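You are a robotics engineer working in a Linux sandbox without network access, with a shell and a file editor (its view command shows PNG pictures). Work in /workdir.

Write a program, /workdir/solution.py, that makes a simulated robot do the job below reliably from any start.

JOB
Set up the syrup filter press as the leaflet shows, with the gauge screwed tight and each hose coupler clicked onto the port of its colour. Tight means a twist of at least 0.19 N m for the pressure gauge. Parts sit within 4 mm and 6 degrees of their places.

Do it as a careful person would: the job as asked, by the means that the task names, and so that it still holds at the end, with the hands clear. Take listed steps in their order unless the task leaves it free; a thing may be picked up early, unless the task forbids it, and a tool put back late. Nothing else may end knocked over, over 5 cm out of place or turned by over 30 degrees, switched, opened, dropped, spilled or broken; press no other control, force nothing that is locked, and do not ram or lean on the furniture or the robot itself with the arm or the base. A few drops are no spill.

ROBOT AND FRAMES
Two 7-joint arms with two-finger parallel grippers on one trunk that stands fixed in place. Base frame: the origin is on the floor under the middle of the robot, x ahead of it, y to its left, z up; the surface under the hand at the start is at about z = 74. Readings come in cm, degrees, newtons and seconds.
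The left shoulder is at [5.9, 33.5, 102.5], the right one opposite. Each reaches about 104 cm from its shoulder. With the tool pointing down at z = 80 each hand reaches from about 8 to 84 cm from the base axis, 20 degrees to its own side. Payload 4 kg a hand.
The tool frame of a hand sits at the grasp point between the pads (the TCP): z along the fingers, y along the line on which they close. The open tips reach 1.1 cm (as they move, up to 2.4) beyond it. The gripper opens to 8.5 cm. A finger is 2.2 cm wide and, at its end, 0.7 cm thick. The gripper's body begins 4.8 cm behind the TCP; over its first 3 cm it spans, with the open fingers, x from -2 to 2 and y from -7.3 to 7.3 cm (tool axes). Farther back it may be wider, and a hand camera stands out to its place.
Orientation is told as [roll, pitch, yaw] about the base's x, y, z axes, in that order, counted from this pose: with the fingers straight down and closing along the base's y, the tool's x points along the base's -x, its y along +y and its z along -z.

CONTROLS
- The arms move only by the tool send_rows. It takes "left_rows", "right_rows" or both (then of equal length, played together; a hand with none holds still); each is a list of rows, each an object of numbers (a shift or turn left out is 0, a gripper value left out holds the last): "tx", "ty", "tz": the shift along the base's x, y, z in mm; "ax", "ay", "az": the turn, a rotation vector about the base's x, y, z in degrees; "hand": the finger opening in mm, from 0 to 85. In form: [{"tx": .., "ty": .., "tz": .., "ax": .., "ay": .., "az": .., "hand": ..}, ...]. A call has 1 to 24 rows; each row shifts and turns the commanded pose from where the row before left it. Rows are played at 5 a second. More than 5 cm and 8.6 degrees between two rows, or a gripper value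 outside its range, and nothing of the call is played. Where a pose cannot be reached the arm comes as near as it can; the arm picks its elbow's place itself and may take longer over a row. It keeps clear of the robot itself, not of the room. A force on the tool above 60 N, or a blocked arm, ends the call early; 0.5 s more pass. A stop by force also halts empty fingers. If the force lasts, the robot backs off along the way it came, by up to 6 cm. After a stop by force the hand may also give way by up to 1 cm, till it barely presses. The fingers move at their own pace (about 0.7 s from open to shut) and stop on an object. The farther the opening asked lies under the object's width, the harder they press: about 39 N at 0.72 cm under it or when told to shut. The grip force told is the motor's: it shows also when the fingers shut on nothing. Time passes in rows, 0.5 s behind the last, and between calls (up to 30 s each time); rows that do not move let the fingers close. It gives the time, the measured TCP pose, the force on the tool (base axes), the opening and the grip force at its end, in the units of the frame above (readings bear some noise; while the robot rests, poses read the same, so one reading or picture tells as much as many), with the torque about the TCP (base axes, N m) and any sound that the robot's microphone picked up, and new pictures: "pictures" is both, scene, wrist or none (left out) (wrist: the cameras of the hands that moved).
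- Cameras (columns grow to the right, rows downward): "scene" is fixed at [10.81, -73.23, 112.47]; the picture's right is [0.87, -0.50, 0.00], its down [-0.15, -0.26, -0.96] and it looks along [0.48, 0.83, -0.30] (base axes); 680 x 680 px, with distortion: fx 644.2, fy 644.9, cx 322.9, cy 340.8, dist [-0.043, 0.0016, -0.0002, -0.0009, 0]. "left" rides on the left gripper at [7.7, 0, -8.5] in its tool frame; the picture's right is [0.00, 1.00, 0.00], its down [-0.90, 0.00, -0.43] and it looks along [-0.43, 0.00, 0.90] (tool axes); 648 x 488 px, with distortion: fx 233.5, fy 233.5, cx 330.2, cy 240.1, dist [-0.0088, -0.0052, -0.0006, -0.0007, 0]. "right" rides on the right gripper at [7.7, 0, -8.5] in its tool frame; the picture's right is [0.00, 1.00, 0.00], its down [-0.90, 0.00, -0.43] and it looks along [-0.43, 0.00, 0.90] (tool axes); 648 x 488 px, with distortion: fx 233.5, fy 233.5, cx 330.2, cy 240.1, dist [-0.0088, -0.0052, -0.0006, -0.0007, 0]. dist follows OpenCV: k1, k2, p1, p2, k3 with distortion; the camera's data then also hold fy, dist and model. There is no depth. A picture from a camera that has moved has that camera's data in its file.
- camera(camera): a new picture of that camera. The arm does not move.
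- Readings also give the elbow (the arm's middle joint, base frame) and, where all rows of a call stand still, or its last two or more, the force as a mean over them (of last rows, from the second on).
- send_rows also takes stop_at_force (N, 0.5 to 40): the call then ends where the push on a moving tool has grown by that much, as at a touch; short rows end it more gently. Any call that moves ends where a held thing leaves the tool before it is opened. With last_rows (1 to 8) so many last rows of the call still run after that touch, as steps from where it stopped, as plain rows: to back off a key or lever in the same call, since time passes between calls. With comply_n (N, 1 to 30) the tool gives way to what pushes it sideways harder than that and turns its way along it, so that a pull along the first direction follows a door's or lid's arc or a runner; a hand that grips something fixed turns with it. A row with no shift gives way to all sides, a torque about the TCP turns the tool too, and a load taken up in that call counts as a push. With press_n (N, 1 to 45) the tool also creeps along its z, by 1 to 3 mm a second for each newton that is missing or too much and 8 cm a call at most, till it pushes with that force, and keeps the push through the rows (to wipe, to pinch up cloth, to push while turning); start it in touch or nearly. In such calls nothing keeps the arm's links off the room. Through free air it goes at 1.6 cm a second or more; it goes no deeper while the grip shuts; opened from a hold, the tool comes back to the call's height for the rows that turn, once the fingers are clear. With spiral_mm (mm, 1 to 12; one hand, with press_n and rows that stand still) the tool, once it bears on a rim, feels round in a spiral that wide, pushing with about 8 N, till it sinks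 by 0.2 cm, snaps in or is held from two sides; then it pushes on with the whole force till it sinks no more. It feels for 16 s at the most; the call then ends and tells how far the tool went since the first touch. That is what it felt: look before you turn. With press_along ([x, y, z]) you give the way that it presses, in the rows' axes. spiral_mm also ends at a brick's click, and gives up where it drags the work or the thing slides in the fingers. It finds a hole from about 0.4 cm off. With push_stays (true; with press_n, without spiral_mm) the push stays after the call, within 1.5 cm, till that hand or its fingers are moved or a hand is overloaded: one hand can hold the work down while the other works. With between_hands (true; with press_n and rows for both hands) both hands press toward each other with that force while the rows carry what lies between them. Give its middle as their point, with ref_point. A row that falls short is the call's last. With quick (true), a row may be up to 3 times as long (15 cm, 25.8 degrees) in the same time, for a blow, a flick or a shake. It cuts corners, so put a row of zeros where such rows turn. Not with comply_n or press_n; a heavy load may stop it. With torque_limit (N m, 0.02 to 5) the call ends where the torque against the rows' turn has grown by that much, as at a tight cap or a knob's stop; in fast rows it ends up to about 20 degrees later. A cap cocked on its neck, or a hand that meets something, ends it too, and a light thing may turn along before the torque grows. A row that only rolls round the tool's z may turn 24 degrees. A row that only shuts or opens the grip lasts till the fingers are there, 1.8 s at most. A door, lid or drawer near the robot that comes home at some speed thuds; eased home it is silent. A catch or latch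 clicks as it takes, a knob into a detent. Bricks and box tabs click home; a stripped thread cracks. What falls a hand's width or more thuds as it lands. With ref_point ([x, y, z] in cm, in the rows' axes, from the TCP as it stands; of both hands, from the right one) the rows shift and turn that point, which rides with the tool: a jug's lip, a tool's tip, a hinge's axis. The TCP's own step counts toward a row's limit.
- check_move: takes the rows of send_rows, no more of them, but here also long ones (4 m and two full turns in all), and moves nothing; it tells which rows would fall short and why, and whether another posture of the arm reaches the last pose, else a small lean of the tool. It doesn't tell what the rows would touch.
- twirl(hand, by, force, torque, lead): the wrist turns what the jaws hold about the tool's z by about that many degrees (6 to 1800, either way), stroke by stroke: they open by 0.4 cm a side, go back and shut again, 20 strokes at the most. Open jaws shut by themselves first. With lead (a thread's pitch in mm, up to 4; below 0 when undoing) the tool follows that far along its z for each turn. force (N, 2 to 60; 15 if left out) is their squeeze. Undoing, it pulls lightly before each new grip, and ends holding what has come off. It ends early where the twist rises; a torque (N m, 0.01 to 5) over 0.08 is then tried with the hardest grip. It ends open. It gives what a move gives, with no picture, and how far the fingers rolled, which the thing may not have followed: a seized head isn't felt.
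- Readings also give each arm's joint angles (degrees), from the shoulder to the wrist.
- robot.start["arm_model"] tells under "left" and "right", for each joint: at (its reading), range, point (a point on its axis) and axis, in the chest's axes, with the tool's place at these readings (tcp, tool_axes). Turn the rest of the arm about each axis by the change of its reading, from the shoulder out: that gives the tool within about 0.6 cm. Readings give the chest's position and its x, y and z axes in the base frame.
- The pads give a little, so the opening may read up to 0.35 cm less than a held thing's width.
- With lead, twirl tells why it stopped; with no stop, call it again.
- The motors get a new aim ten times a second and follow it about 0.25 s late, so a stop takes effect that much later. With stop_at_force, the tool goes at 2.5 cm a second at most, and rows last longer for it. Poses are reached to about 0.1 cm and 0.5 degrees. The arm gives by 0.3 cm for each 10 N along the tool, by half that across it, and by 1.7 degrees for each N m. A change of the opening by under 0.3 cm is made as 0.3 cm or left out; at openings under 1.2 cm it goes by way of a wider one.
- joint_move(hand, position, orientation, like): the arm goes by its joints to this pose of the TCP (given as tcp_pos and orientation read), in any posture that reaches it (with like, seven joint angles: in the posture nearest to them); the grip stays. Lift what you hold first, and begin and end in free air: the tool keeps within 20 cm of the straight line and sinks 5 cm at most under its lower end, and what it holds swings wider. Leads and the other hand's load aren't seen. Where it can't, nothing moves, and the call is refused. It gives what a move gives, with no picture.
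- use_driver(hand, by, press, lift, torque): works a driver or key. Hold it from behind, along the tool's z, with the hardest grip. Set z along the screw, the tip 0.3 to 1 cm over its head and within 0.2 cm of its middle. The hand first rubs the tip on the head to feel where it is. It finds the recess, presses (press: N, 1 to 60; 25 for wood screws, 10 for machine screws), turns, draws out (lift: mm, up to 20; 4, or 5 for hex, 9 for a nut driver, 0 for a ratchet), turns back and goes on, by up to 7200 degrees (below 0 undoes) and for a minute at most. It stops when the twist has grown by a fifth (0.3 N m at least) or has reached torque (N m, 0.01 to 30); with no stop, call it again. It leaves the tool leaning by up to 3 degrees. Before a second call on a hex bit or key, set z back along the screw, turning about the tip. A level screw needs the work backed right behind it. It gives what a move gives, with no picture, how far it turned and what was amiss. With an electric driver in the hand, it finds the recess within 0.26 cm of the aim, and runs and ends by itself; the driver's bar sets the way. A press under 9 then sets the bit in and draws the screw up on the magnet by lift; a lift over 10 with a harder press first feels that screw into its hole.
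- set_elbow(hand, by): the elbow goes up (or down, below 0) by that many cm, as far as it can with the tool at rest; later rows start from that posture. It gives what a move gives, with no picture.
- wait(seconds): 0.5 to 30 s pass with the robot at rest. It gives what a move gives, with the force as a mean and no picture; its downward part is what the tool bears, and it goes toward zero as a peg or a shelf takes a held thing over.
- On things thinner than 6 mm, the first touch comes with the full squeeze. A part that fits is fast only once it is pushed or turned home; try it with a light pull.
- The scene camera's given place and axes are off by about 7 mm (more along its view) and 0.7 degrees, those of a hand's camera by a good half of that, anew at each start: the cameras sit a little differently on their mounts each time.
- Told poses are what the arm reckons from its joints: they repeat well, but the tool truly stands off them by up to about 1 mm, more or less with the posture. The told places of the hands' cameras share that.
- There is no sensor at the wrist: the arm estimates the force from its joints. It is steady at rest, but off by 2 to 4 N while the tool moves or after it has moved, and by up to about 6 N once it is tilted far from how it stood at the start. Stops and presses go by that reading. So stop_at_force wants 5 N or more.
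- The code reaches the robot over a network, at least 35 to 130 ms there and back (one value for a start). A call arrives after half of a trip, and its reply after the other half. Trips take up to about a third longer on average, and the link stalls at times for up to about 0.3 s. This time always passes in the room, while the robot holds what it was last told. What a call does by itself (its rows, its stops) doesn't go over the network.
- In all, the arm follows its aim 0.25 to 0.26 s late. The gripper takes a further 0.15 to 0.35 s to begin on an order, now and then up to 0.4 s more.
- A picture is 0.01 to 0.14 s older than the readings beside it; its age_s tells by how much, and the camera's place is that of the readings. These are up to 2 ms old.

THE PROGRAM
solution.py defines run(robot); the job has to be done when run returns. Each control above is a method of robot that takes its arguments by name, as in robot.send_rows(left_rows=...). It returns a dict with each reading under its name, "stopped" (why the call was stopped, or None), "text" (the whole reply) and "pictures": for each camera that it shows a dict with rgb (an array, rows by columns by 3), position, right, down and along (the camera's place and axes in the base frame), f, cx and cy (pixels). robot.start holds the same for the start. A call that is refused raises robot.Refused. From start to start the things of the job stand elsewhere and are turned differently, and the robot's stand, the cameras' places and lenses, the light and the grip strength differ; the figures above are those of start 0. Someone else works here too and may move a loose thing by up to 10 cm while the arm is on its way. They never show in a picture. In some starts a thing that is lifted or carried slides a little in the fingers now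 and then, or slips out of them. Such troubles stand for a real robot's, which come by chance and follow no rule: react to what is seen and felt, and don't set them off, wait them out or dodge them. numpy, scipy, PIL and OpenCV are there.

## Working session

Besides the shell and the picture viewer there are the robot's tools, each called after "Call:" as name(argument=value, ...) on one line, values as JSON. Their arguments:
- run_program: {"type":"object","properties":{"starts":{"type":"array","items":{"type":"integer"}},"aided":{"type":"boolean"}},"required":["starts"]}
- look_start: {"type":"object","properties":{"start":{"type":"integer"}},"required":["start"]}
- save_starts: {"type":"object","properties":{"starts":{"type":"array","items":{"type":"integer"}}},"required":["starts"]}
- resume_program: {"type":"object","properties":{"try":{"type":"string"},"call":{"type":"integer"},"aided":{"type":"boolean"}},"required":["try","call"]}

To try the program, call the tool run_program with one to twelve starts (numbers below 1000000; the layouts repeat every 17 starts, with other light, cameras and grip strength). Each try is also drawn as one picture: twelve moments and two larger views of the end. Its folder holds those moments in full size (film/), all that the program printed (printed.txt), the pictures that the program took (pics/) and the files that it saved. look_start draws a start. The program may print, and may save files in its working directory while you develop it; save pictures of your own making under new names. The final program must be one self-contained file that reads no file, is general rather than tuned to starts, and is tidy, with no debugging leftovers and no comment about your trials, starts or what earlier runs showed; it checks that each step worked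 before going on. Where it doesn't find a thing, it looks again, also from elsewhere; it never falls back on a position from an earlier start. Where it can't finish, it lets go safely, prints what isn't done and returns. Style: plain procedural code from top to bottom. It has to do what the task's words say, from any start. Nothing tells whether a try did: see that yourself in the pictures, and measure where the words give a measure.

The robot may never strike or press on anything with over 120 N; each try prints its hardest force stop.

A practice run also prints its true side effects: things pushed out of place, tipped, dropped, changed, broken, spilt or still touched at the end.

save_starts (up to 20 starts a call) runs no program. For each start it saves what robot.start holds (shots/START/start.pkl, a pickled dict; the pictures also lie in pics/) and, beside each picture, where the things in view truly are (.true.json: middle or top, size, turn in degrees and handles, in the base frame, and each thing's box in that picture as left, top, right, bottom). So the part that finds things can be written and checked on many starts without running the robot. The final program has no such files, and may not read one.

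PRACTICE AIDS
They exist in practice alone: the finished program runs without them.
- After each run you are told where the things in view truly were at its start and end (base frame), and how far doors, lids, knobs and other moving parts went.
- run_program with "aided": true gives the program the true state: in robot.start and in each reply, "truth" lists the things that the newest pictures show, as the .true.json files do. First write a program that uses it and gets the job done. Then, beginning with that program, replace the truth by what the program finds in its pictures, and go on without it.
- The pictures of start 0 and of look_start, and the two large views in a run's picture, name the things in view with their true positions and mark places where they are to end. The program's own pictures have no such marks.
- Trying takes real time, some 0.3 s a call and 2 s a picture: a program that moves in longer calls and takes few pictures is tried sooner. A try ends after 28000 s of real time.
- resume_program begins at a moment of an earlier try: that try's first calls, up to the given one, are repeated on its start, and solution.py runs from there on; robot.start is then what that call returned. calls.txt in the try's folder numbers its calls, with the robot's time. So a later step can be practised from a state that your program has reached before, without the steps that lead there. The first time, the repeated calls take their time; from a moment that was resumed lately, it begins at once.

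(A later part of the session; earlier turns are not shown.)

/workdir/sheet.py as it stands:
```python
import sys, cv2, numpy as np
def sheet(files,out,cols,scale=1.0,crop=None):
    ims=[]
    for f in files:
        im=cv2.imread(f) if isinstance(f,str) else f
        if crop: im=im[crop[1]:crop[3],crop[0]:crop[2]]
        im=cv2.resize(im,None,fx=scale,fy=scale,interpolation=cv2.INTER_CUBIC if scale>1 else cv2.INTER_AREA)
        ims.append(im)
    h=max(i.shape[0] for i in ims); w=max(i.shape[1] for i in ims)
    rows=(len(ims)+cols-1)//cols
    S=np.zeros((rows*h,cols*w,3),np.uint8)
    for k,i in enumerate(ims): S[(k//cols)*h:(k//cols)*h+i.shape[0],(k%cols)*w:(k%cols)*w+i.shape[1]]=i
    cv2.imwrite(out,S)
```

View /workdir/tmp/a.png

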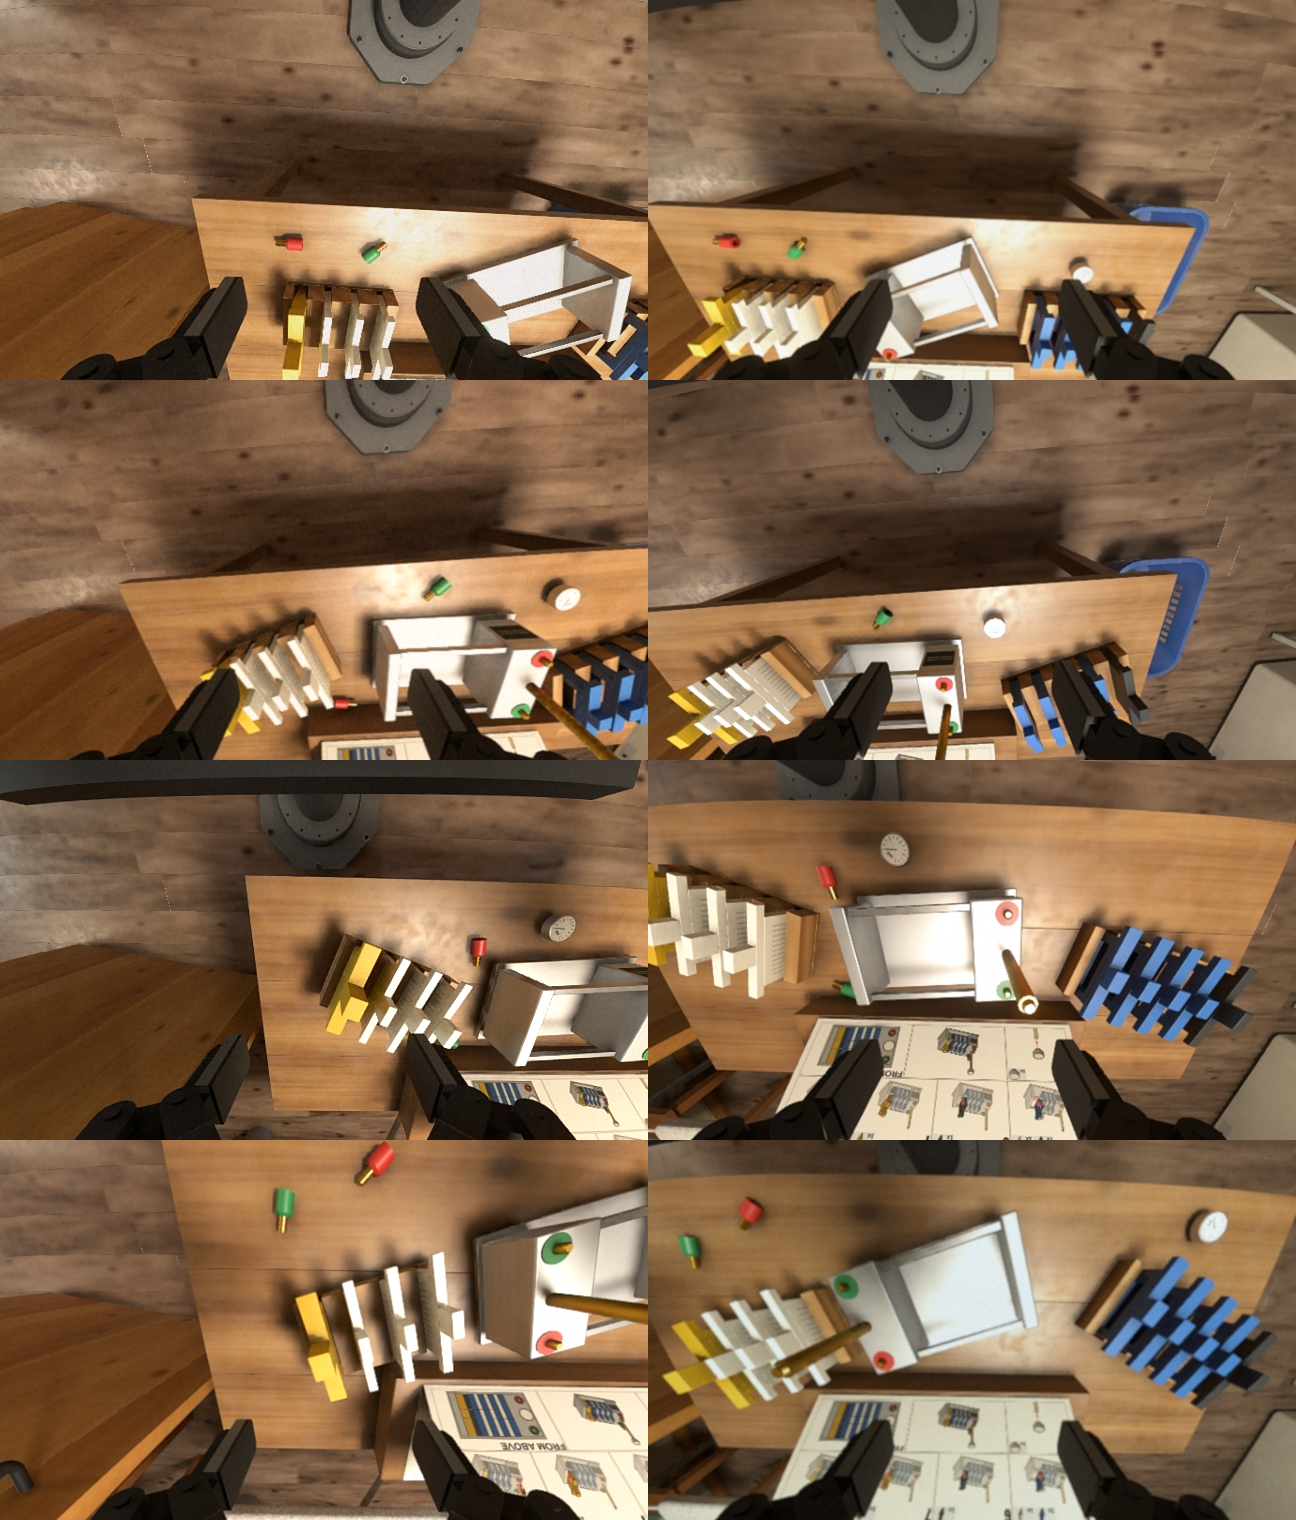

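```bash
cd /workdir; cat > devlib.py <<'E'
import numpy as np, cv2, pickle
from scipy.spatial.transform import Rotation as Rot
R0=np.diag([-1.,1,-1])
def rot_of(o): return Rot.from_euler('xyz',o,degrees=True).as_matrix()@R0
st={}
def brief(r,h):
    print(r['clock'],h,r[h+'_tcp_pos'],r[h+'_orientation'],'F',r[h+'_ft_force'],'T',r[h+'_wrist_torque'],'w',r[h+'_grip_width'],r[h+'_grip_force'],'q',r[h+'_joint angles'],r['stopped'],{k:v for k,v in r.items() if not k.startswith(('left','right','chest')) and k not in('clock','text','pictures','stopped','truth','arm_model')})
def go(h,p,R,hand=None,pics=None,step=3,**kw):
    robot=st['robot']
    r=st['r']; p0=np.array(r[h+'_tcp_pos']); Ra=rot_of(r[h+'_orientation'])
    d=np.array(p)-p0; w=Rot.from_matrix(R@Ra.T).as_rotvec(degrees=True)
    n=int(max(1,np.ceil(np.linalg.norm(d)/step),np.ceil(np.linalg.norm(w)/7)))
    row=dict(tx=d[0]*10/n,ty=d[1]*10/n,tz=d[2]*10/n,ax=w[0]/n,ay=w[1]/n,az=w[2]/n)
    if hand is not None: row['hand']=hand
    rows=[row]*n+[{}]
    while rows:
        k=dict(pictures=pics) if pics and len(rows)<=24 else {}
        st['r']=robot.send_rows(**{h+'_rows':rows[:24]},**k,**kw); rows=rows[24:]
        if st['r']['stopped']: break
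    brief(st['r'],h)
    return st['r']
def grip(h,w,pics=None):
    st['r']=st['robot'].send_rows(**{h+'_rows':[dict(hand=w),{},{}]},**(dict(pictures=pics) if pics else {})); brief(st['r'],h)
def cam_to(h,c,o,pics='wrist'):
    R=rot_of(o); go(h,np.array(c)-R@np.array([7.7,0,-8.5]),R,pics=pics)
E
cat devlib.py > solution.py; cat >> solution.py <<'E'
def run(robot):
    st['robot']=robot; st['r']=robot.start
    go('right',[42,-30,112],rot_of([0,0,0]))
    L='left'
    cam_to(L,[40,5,112],[0,0,0])
    cam_to(L,[38,4,96],[0,-20,0])
    cam_to(L,[38,14,96],[0,-20,0])
    cam_to(L,[30,14,89],[0,-20,0])
    cam_to(L,[30,0,89],[0,-20,0])
    go(L,[42,0,106],rot_of([0,0,45]))
    go(L,[53,0,106],rot_of([0,0,95]),pics='wrist')
    go(L,[55,2,92],rot_of([0,0,95]),pics='both')
    go(L,[55,8,89],rot_of([0,0,95]),pics='both')
    go(L,[55,8,106],rot_of([0,0,95]),pics='both')
    go(L,[54,15,104],rot_of([0,0,95]),pics='both')
    go(L,[50,36,106],rot_of([0,0,118]),pics='wrist')
    go(L,[50,36,92],rot_of([0,0,118]),pics='wrist')
    go(L,[50,36,106],rot_of([0,0,180]),pics='wrist')
    go(L,[45,36,106],rot_of([0,0,90]),pics='wrist')
    go(L,[40,36,106],rot_of([0,0,28]),pics='wrist')
    cam_to(L,[36,28,94],[0,-20,28])
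    R='right'
    go(R,[50,-26,104],rot_of([0,0,0]),pics='wrist')
    cam_to(R,[42,-28,94],[0,-20,8])
    go(R,[50,-26,104],rot_of([0,0,-30]))
    go(R,[57,-26,104],rot_of([0,0,-82]),pics='wrist')
    go(R,[58.7,-31.5,88.5],rot_of([0,0,-82]),pics='both')
    grip(R,0,pics='both')
    go(R,[58.7,-31.5,100],rot_of([0,0,-82]),pics='both')
    go(R,[45,-20,100],rot_of([0,0,-110]),pics='both')
    go(R,[45,-20,100],rot_of([0,0,-30]),pics='both')
E
```

```text
(no output)
```

Call:
run_program(starts=[0], aided=true)

```text
start 0: the program ran to its end; ended at 58 s after 27 calls; force stops 0; side effects: press wedge is still touched; picture: runs/003_start0/film.png
truly, at the start (base frame, cm): filter press stand middle [54.9, 4.0, 87.5], turned -85.0 degrees; filter frame middle [48.2, 39.8, 80.6], turned -62.0 degrees; waffle plate middle [56.5, -16.6, 81.3], turned -82.0 degrees; filter frame middle [50.6, 35.4, 80.6], turned -62.0 degrees; waffle plate middle [57.2, -21.6, 81.3], turned -82.0 degrees; filter frame middle [52.9, 30.9, 80.6], turned -62.0 degrees; waffle plate middle [57.9, -26.5, 81.3], turned -82.0 degrees; filter frame middle [55.3, 26.5, 80.6], turned -62.0 degrees; end plate middle [45.8, 44.2, 81.3], turned -62.0 degrees; closing wedge middle [58.7, -31.5, 82.0], turned -82.0 degrees; pressure gauge middle [40.0, 14.1, 75.5], turned -29.0 degrees; hose coupler middle [39.5, 0.8, 75.1], turned 104.0 degrees; hose coupler middle [45.7, -26.5, 75.1], turned -92.0 degrees; press leaflet middle [74.6, 5.9, 95.3], turned -87.0 degrees; slotted holder middle [57.6, -24.0, 76.5], turned -82.0 degrees; slotted holder middle [50.6, 35.4, 76.5], turned -62.0 degrees
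truly, at the end (base frame, cm): filter press stand middle [54.9, 4.0, 87.5], turned -85.0 degrees; filter frame middle [48.2, 39.8, 80.6], turned -62.0 degrees; waffle plate middle [56.5, -16.6, 81.3], turned -82.0 degrees; filter frame middle [50.6, 35.4, 80.6], turned -62.0 degrees; waffle plate middle [57.2, -21.6, 81.3], turned -82.0 degrees; filter frame middle [52.9, 30.9, 80.6], turned -62.0 degrees; waffle plate middle [57.9, -26.6, 81.3], turned -82.0 degrees; filter frame middle [55.3, 26.5, 80.6], turned -62.0 degrees; end plate middle [45.8, 44.2, 81.3], turned -62.0 degrees; closing wedge middle [45.4, -20.2, 93.5], turned -30.0 degrees; pressure gauge middle [40.0, 14.1, 75.5], turned -29.0 degrees; hose coupler middle [39.5, 0.8, 75.1], turned 104.0 degrees; hose coupler middle [45.7, -26.5, 75.1], turned -92.0 degrees; slotted holder middle [50.6, 35.4, 76.5], turned -62.0 degrees; slotted holder middle [57.6, -24.0, 76.5], turned -82.0 degrees; press leaflet middle [74.6, 5.9, 95.3], turned -87.0 degrees
.0, 95.3] F [0.0, 0.1, 0.0] T [-0.02, -0.27, 0.15] w 8.5 0.1 q [9.7, 30.2, -19.1, 68.7, 9.5, 82.6, 57.2] None {}
24.7 left [49.9, 35.97, 106.01] [0.0, -0.1, 118.2] F [-0.5, 0.2, 0.5] T [-0.11, -0.11, 0.11] w 8.5 0.1 q [-12.1, 18.7, -11.5, 81.7, 3.8, 80.1, 62.3] None {}
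26.5 left [50.11, 36.03, 91.98] [0.1, 0.1, 117.6] F [0.1, 0.3, -0.7] T [-0.12, 0.02, 0.17] w 8.5 0.1 q [-11.9, 26.2, -11.0, 98.0, 5.7, 56.3, 61.1] None {}
29.2 left [49.95, 35.97, 106.06] [-0.1, 0.3, -179.7] F [-0.1, -0.4, -1.5] T [0.02, -0.13, 0.13] w 8.5 0.0 q [-2.7, 17.9, 1.8, 82.3, -0.5, 79.6, 4.2] None {}
32.6 left [45.04, 36.0, 106.04] [0.1, -0.4, 89.8] F [-0.7, -0.4, -1.6] T [0.05, -0.27, 0.08] w 8.5 0.1 q [-14.3, 12.2, -12.6, 90.3, 3.1, 77.8, 91.5] None {}
35.3 left [39.94, 36.01, 106.04] [-0.2, 0.1, 27.9] F [-1.6, -0.5, 0.8] T [-0.1, -0.58, -0.13] w 8.5 0.0 q [-22.5, 5.6, -18.8, 98.3, 1.6, 76.4, 155.6] None {}
37.7 left [45.05, 32.76, 88.67] [-0.1, -20.0, 28.2] F [-1.3, -0.3, 1.0] T [-0.08, -0.2, 0.01] w 8.5 0.0 q [5.6, 16.0, -5.0, 127.4, 34.3, 24.5, 111.6] None {}
39.5 right [50.02, -26.0, 103.92] [0.0, 0.0, 0.0] F [-0.7, 0.0, -0.8] T [-0.2, -0.28, 0.06] w 8.5 0.0 q [-15.3, 23.4, -36.4, 83.1, 13.9, 78.1, 158.3] None {}
41.6 right [52.03, -26.56, 88.69] [-0.2, -19.9, 8.1] F [-0.2, -0.1, 0.5] T [-0.04, -0.01, 0.05] w 8.5 0.1 q [-13.8, 24.6, -28.6, 116.9, 31.9, 24.2, 150.2] None {}
43.9 right [50.02, -25.99, 103.99] [0.2, -0.2, -30.0] F [0.2, -0.1, -1.2] T [-0.02, -0.09, 0.12] w 8.5 0.1 q [-11.1, 21.9, -29.4, 83.3, 10.8, 77.3, 131.2] None {}
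46.3 right [57.03, -25.98, 103.97] [-0.3, 0.3, -81.9] F [-0.3, -0.7, -1.5] T [-0.17, -0.23, 0.12] w 8.5 0.1 q [-1.8, 30.3, -16.6, 68.2, 8.1, 82.8, 84.3] None {}
48.4 right [58.65, -31.56, 88.47] [0.0, 0.0, -82.4] F [-0.3, -0.4, -1.3] T [-0.11, -0.16, 0.07] w 8.5 0.0 q [-7.3, 39.0, -14.9, 83.0, 10.8, 59.5, 87.6] None {}
51.0 right [58.67, -31.57, 88.5] [0.3, -0.2, -82.4] F [-0.7, -0.3, -0.3] T [-0.16, -0.2, 0.02] w 3.0 38.9 q [-7.2, 38.7, -14.9, 83.4, 11.0, 59.0, 87.4] None {}
52.8 right [58.68, -31.47, 100.0] [0.0, 0.1, -81.9] F [0.3, 0.3, -1.2] T [-0.05, -0.15, -0.07] w 3.0 38.8 q [-7.8, 32.9, -16.6, 71.3, 9.0, 77.0, 89.8] None {}
54.8 right [45.02, -19.97, 100.03] [0.0, 0.0, -110.1] F [-0.7, 0.0, -2.6] T [-0.25, -0.17, -0.11] w 3.0 39.0 q [7.3, 17.4, -14.6, 95.1, 4.7, 68.1, 46.9] None {}
58.1 right [45.03, -20.02, 99.97] [0.0, 0.1, -29.9] F [1.3, -0.5, -1.7] T [-0.11, -0.07, 0.06] w 3.0 39.2 q [-3.1, 19.2, -28.7, 94.7, 9.7, 68.6, 122.3] None {}
```

```bash
cd /workdir; ls runs/003_start0/pics | grep png | tr '\n' ' '; python -c "
from sheet import *
import glob
f=sorted(glob.glob('runs/003_start0/pics/*_left.png'))[1:]
sheet(f[1:7],'tmp/a.png',2,1.4,(0,0,648,400))
print(f[1:7])
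"
```

```text
000_left.png 000_right.png 000_scene.png 002_left.png 003_left.png 005_left.png 006_left.png 007_left.png 010_left.png 011_left.png 011_scene.png 012_left.png 012_scene.png 013_left.png 013_scene.png 014_left.png 014_scene.png 015_left.png 016_left.png 017_left.png 019_left.png 020_left.png 022_left.png 023_right.png 024_right.png 027_right.png 028_right.png 028_scene.png 029_right.png 029_scene.png 030_right.png 030_scene.png 031_right.png 031_scene.png 032_right.png 032_scene.png ['runs/003_start0/pics/003_left.png', 'runs/003_start0/pics/005_left.png', 'runs/003_start0/pics/006_left.png', 'runs/003_start0/pics/007_left.png', 'runs/003_start0/pics/010_left.png', 'runs/003_start0/pics/011_left.png']
```

View /workdir/tmp/a.png

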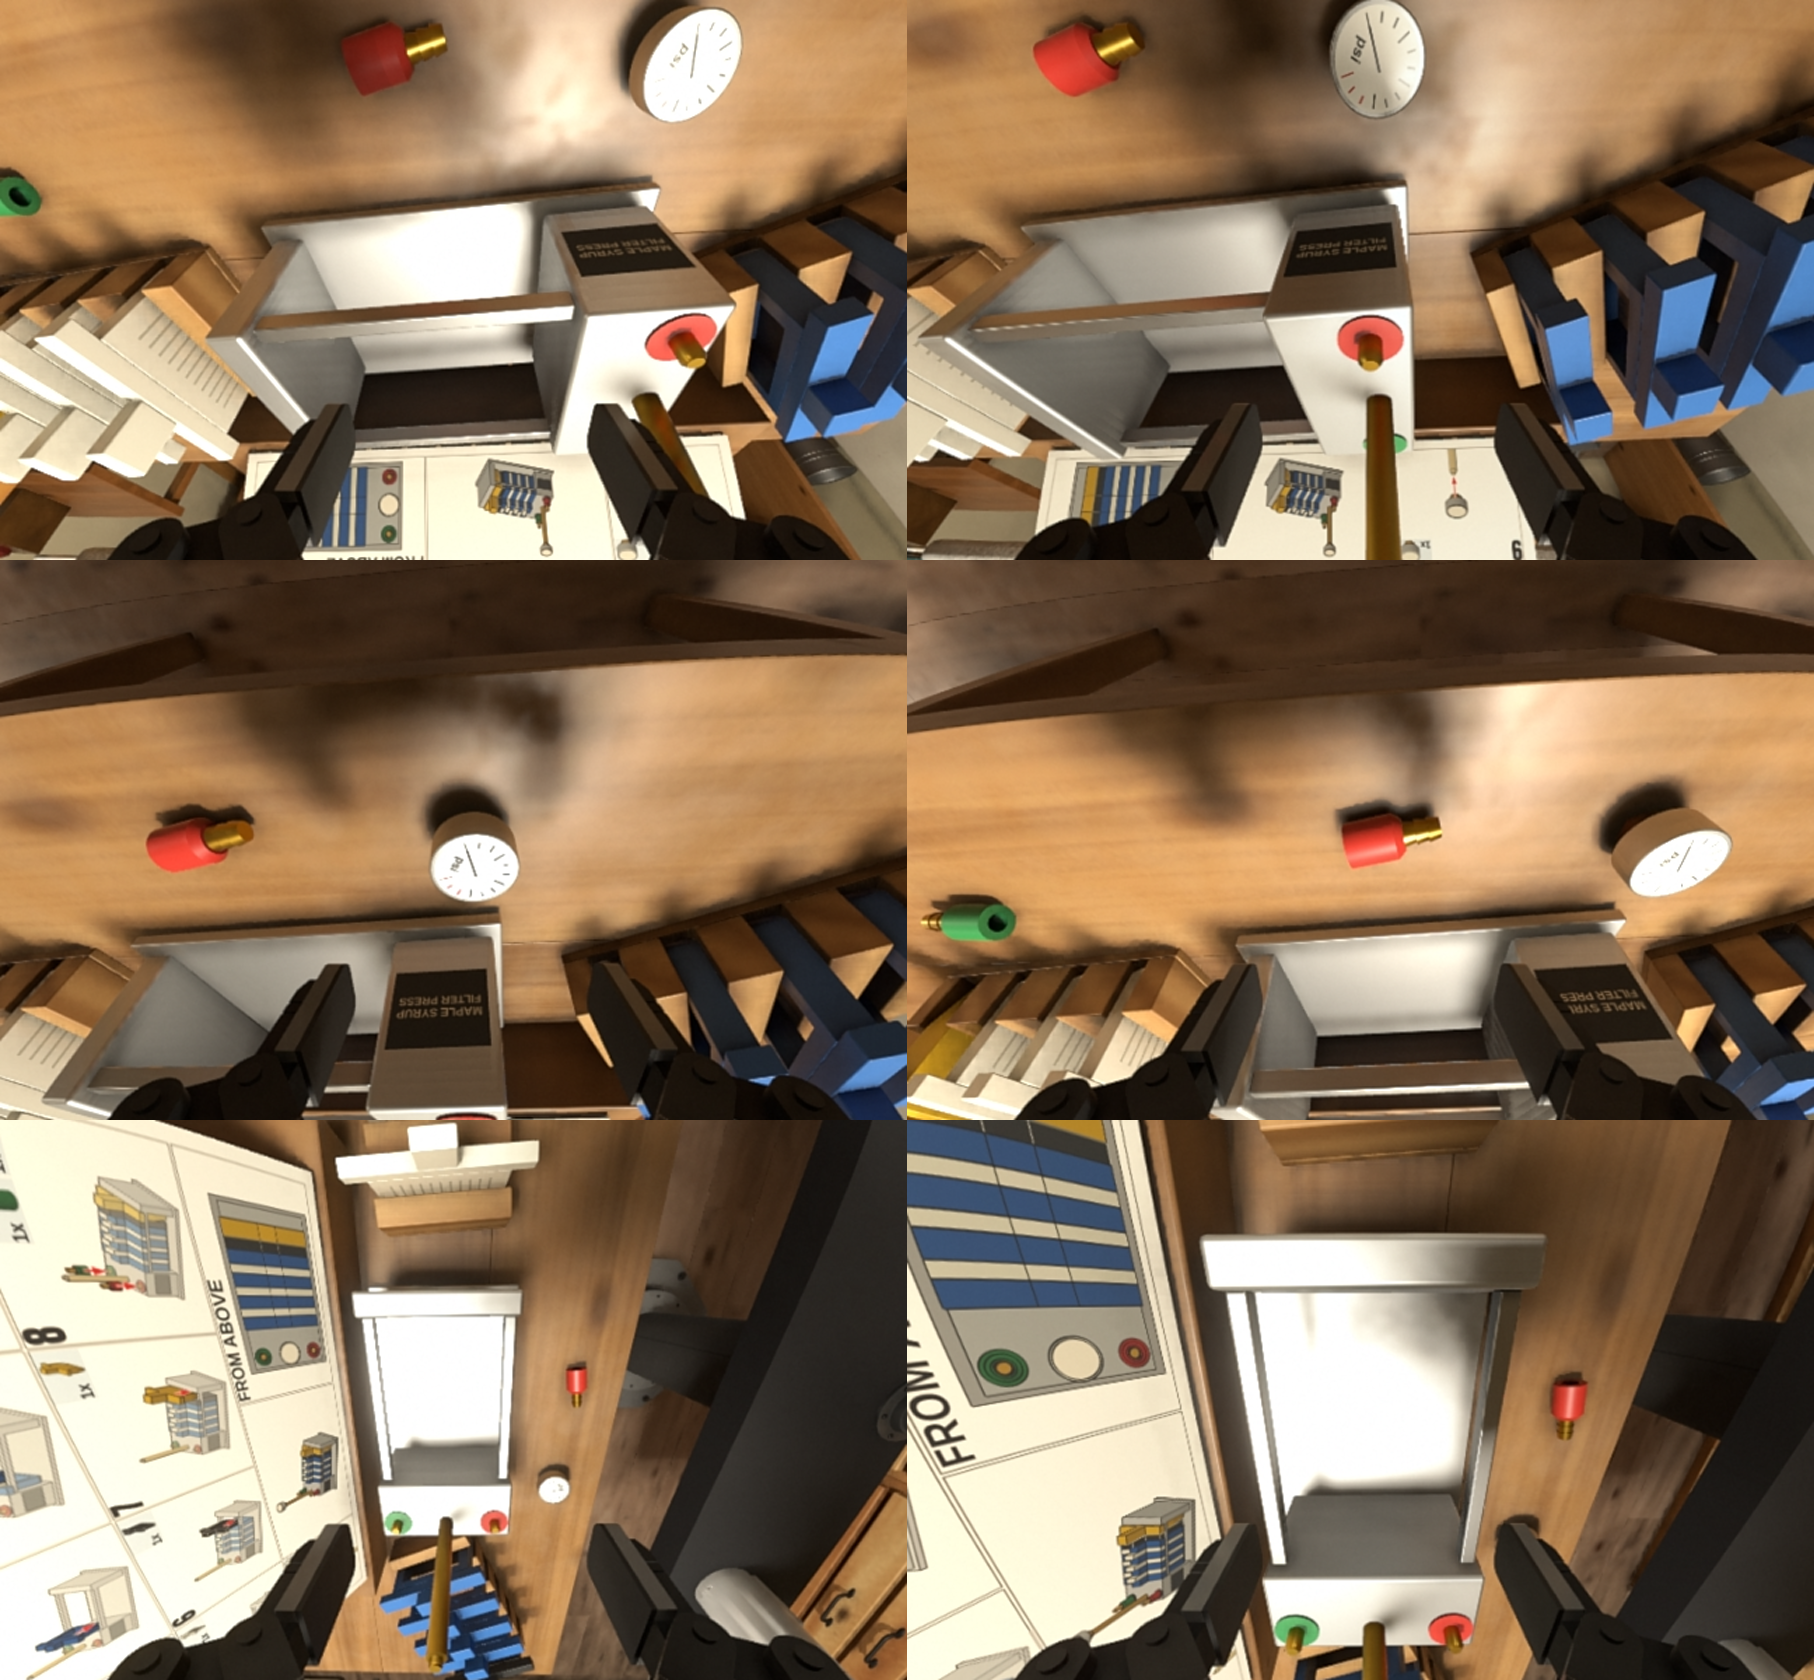

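```bash
cd /workdir; python -c "
from sheet import *
P='runs/003_start0/pics/'
sheet([P+x+'.png' for x in ['014_left','015_left','022_left','024_right','028_right','030_right']],'tmp/a.png',2,1.3,(0,0,648,420))
ims=[cv2.imread(P+x+'_scene.png') for x in ['014','028','029','031','032']]
sheet([ims[0][0:400,150:450],ims[1][100:500,380:680],ims[2][100:500,380:680],ims[3][0:400,200:500],ims[4][0:400,200:500]],'tmp/b.png',3,1.8)
"
```

```text
(no output)
```

View /workdir/tmp/a.png

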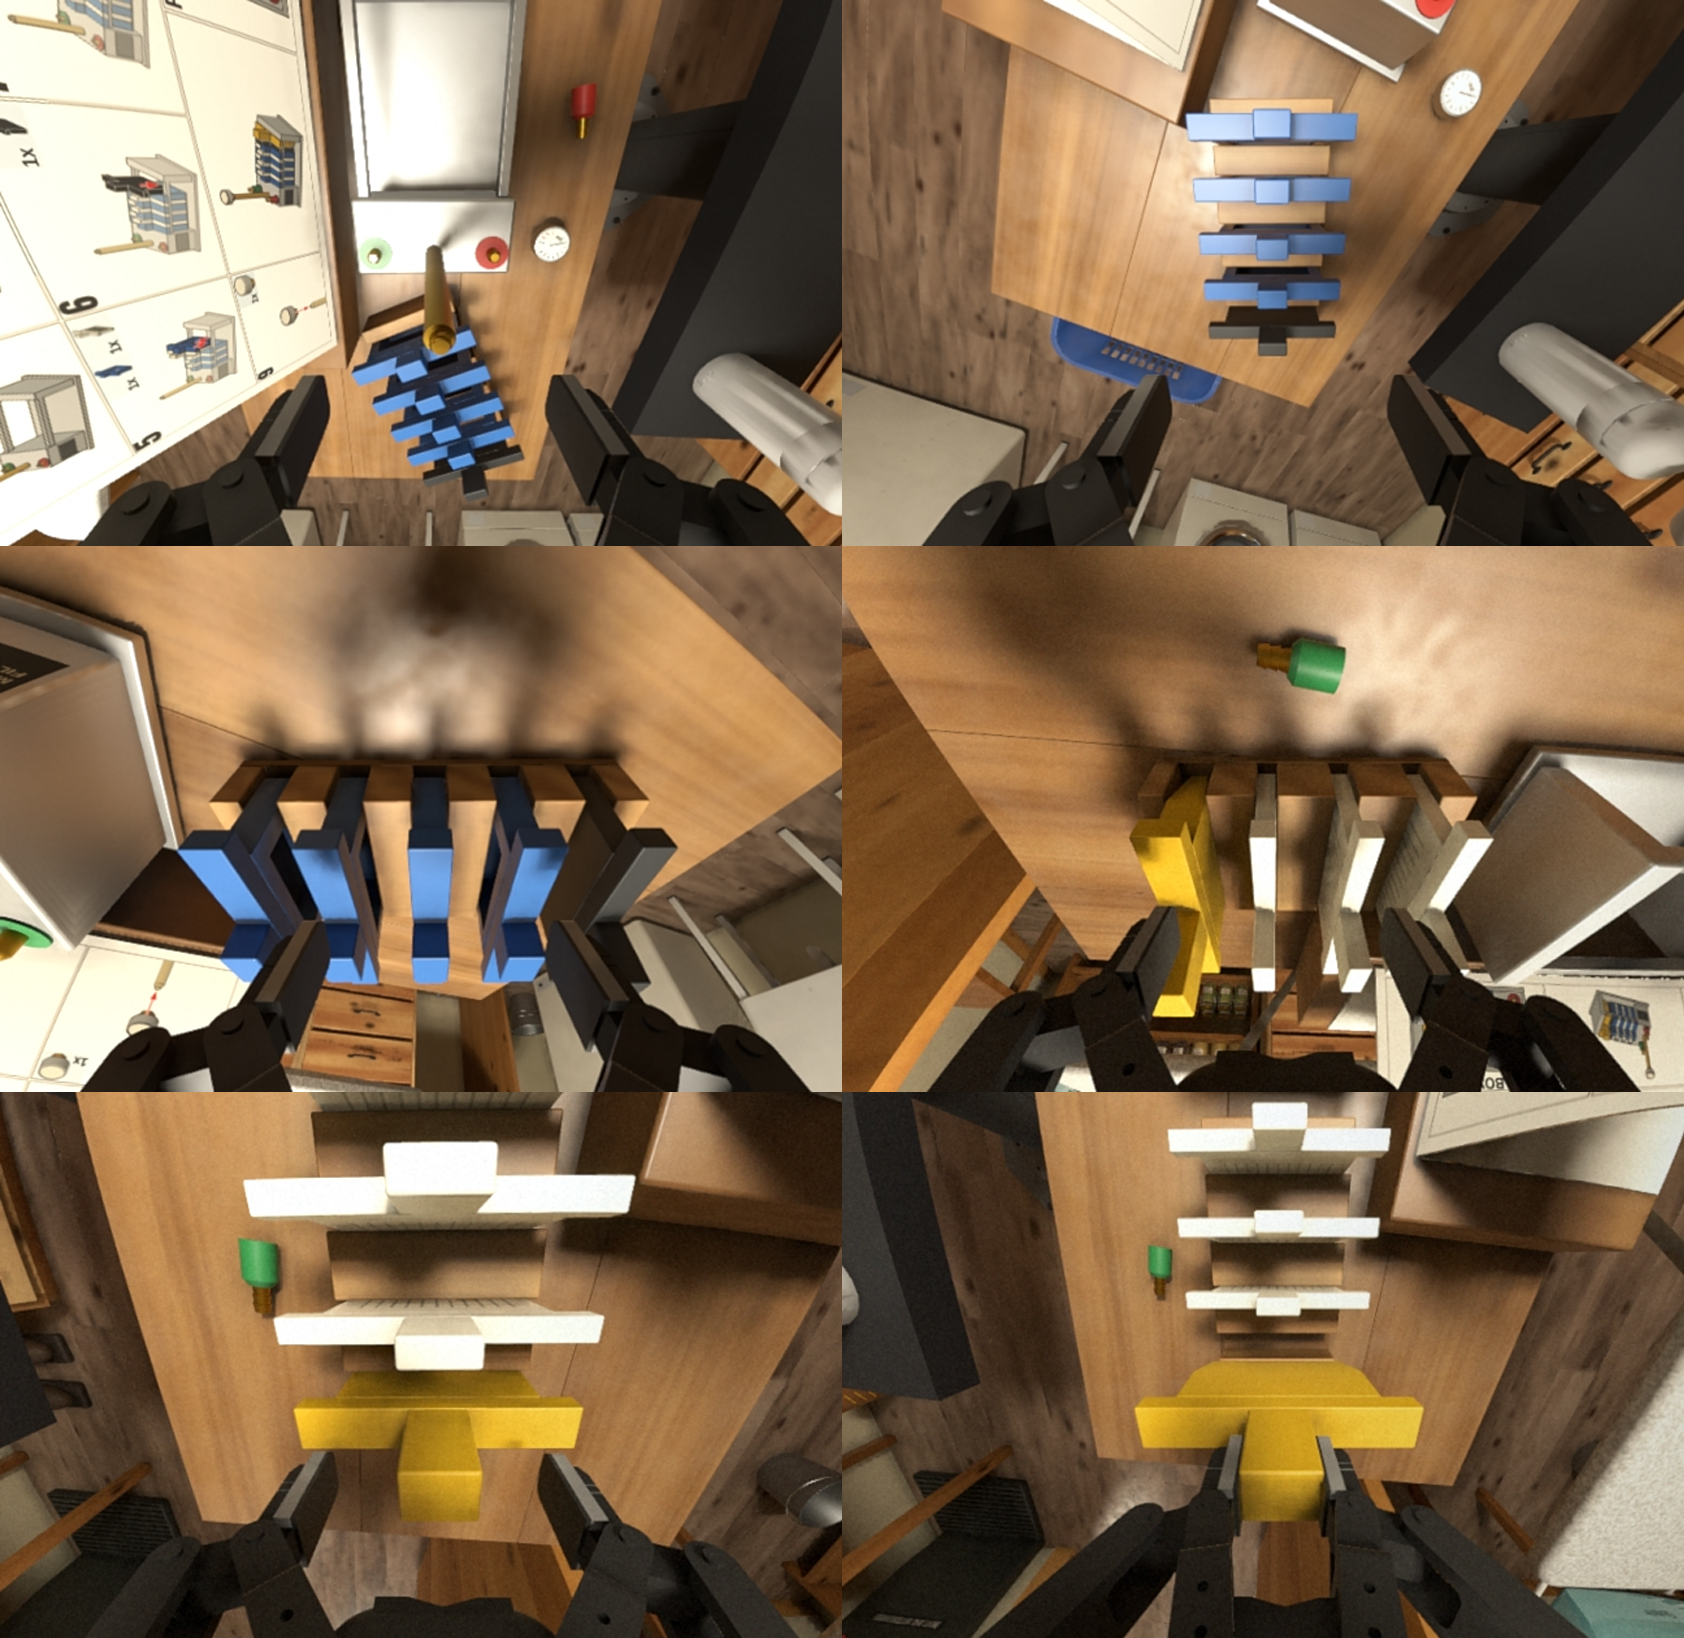

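View /workdir/tmp/b.png

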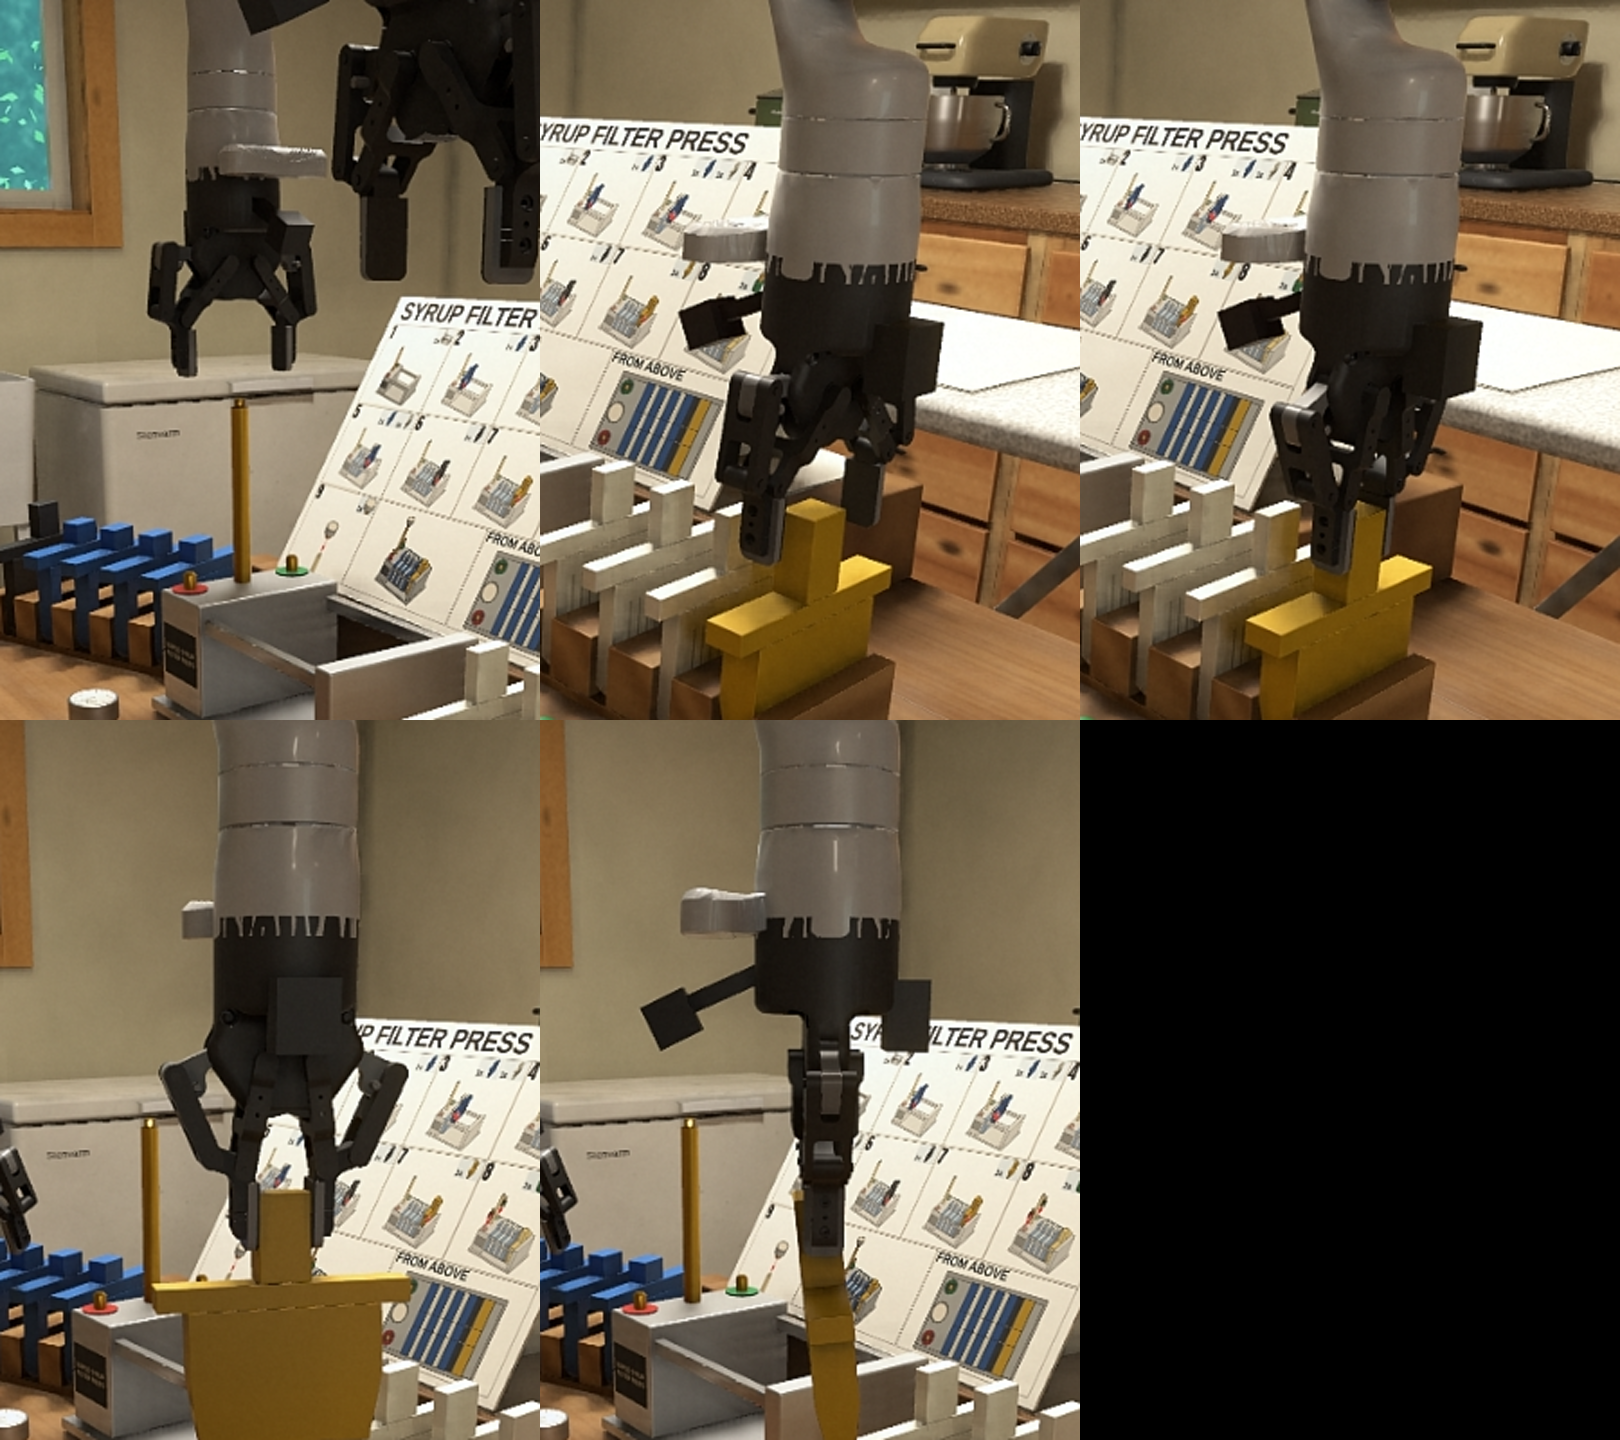

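```bash
cd /workdir; cat > geo.py <<'E'
import numpy as np, cv2, json
def load(path):
    c=json.load(open(path+'.json')); c={k:(np.array(v) if isinstance(v,list) else v) for k,v in c.items()}
    c['rgb']=cv2.imread(path+'.png')[:,:,::-1].copy(); return c
def K(c): return np.array([[c['f'],0,c['cx']],[0,c['fy'],c['cy']],[0,0,1.]])
def ray(c,uv):
    n=cv2.undistortPoints(np.array(uv,float).reshape(-1,1,2),K(c),c['dist']).reshape(-1,2)
    d=n[:,:1]*c['right']+n[:,1:]*c['down']+c['along']; return d/np.linalg.norm(d,axis=1,keepdims=True)
def proj(c,P):
    Q=(np.array(P,float).reshape(-1,3)-c['position'])@np.array([c['right'],c['down'],c['along']]).T
    return cv2.projectPoints(Q,np.zeros(3),np.zeros(3),K(c),c['dist'])[0].reshape(-1,2)
def tri(*obs):
    A=0;b=0
    for c,uv in obs:
        d=ray(c,uv)[0]; M=np.eye(3)-np.outer(d,d); A=A+M; b=b+M@c['position']
    return np.linalg.solve(A,b)
def onz(c,uv,z):
    d=ray(c,uv); return c['position']+d*((z-c['position'][2])/d[:,2:])
def loc(P,x,y,yaw):
    a=np.radians(yaw); R=np.array([[np.cos(a),-np.sin(a),0],[np.sin(a),np.cos(a),0],[0,0,1]]); return np.round((P-[x,y,74])@R,2)
E
python - <<'E'
from geo import *
P='runs/003_start0/pics/'
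a=load(P+'003_left'); b=load(P+'011_left'); c=load(P+'005_left'); d=load(P+'014_left')
A=lambda x,y:(a,(x/1.4,y/1.4)); B=lambda x,y:(b,((x-907)/1.4,(y-1120)/1.4)); C=lambda x,y:(c,((x-907)/1.4,y/1.4)); D=lambda x,y:(d,(x/1.3,y/1.3))
S=lambda p:loc(p,54.9,4,-85)
print('head in',S(tri(A(583,313),B(1482,1579),C(1265,318))))
print('head out',S(tri(A(733,306),B(1468,1645),C(1411,306))))
print('tail out',S(tri(A(208,338),B(1546,1236))))
print('tail in',S(tri(A(243,337),B(1540,1288))))
print('rail in head',S(tri(A(573,320),B(1461,1563))))
print('rail out head',S(tri(A(573,307),B(1475,1563))))
print('disc',S(tri(A(682,338),B(1452,1627),C(1370,338))))
print('nip',S(tri(A(694,357),B(1455,1645),C(1370,362))))
print('base',S(tri(A(660,187),C(1406,187))), S(tri(A(262,228),C(1021,226))))
E
```

```text
head in [-5.98 -6.96 11.31]
head out [-12.29  -6.99  11.38]
tail out [11.95 -6.83 10.99]
tail in [10.07 -6.9  11.15]
rail in head [-5.68 -5.93 10.4 ]
rail out head [-5.56 -6.81 10.48]
disc [-10.43  -5.54  11.6 ]
nip [-10.43  -5.48  12.83]
base [-12.99  -7.97   1.51] [12.61 -7.77  1.6 ]
```

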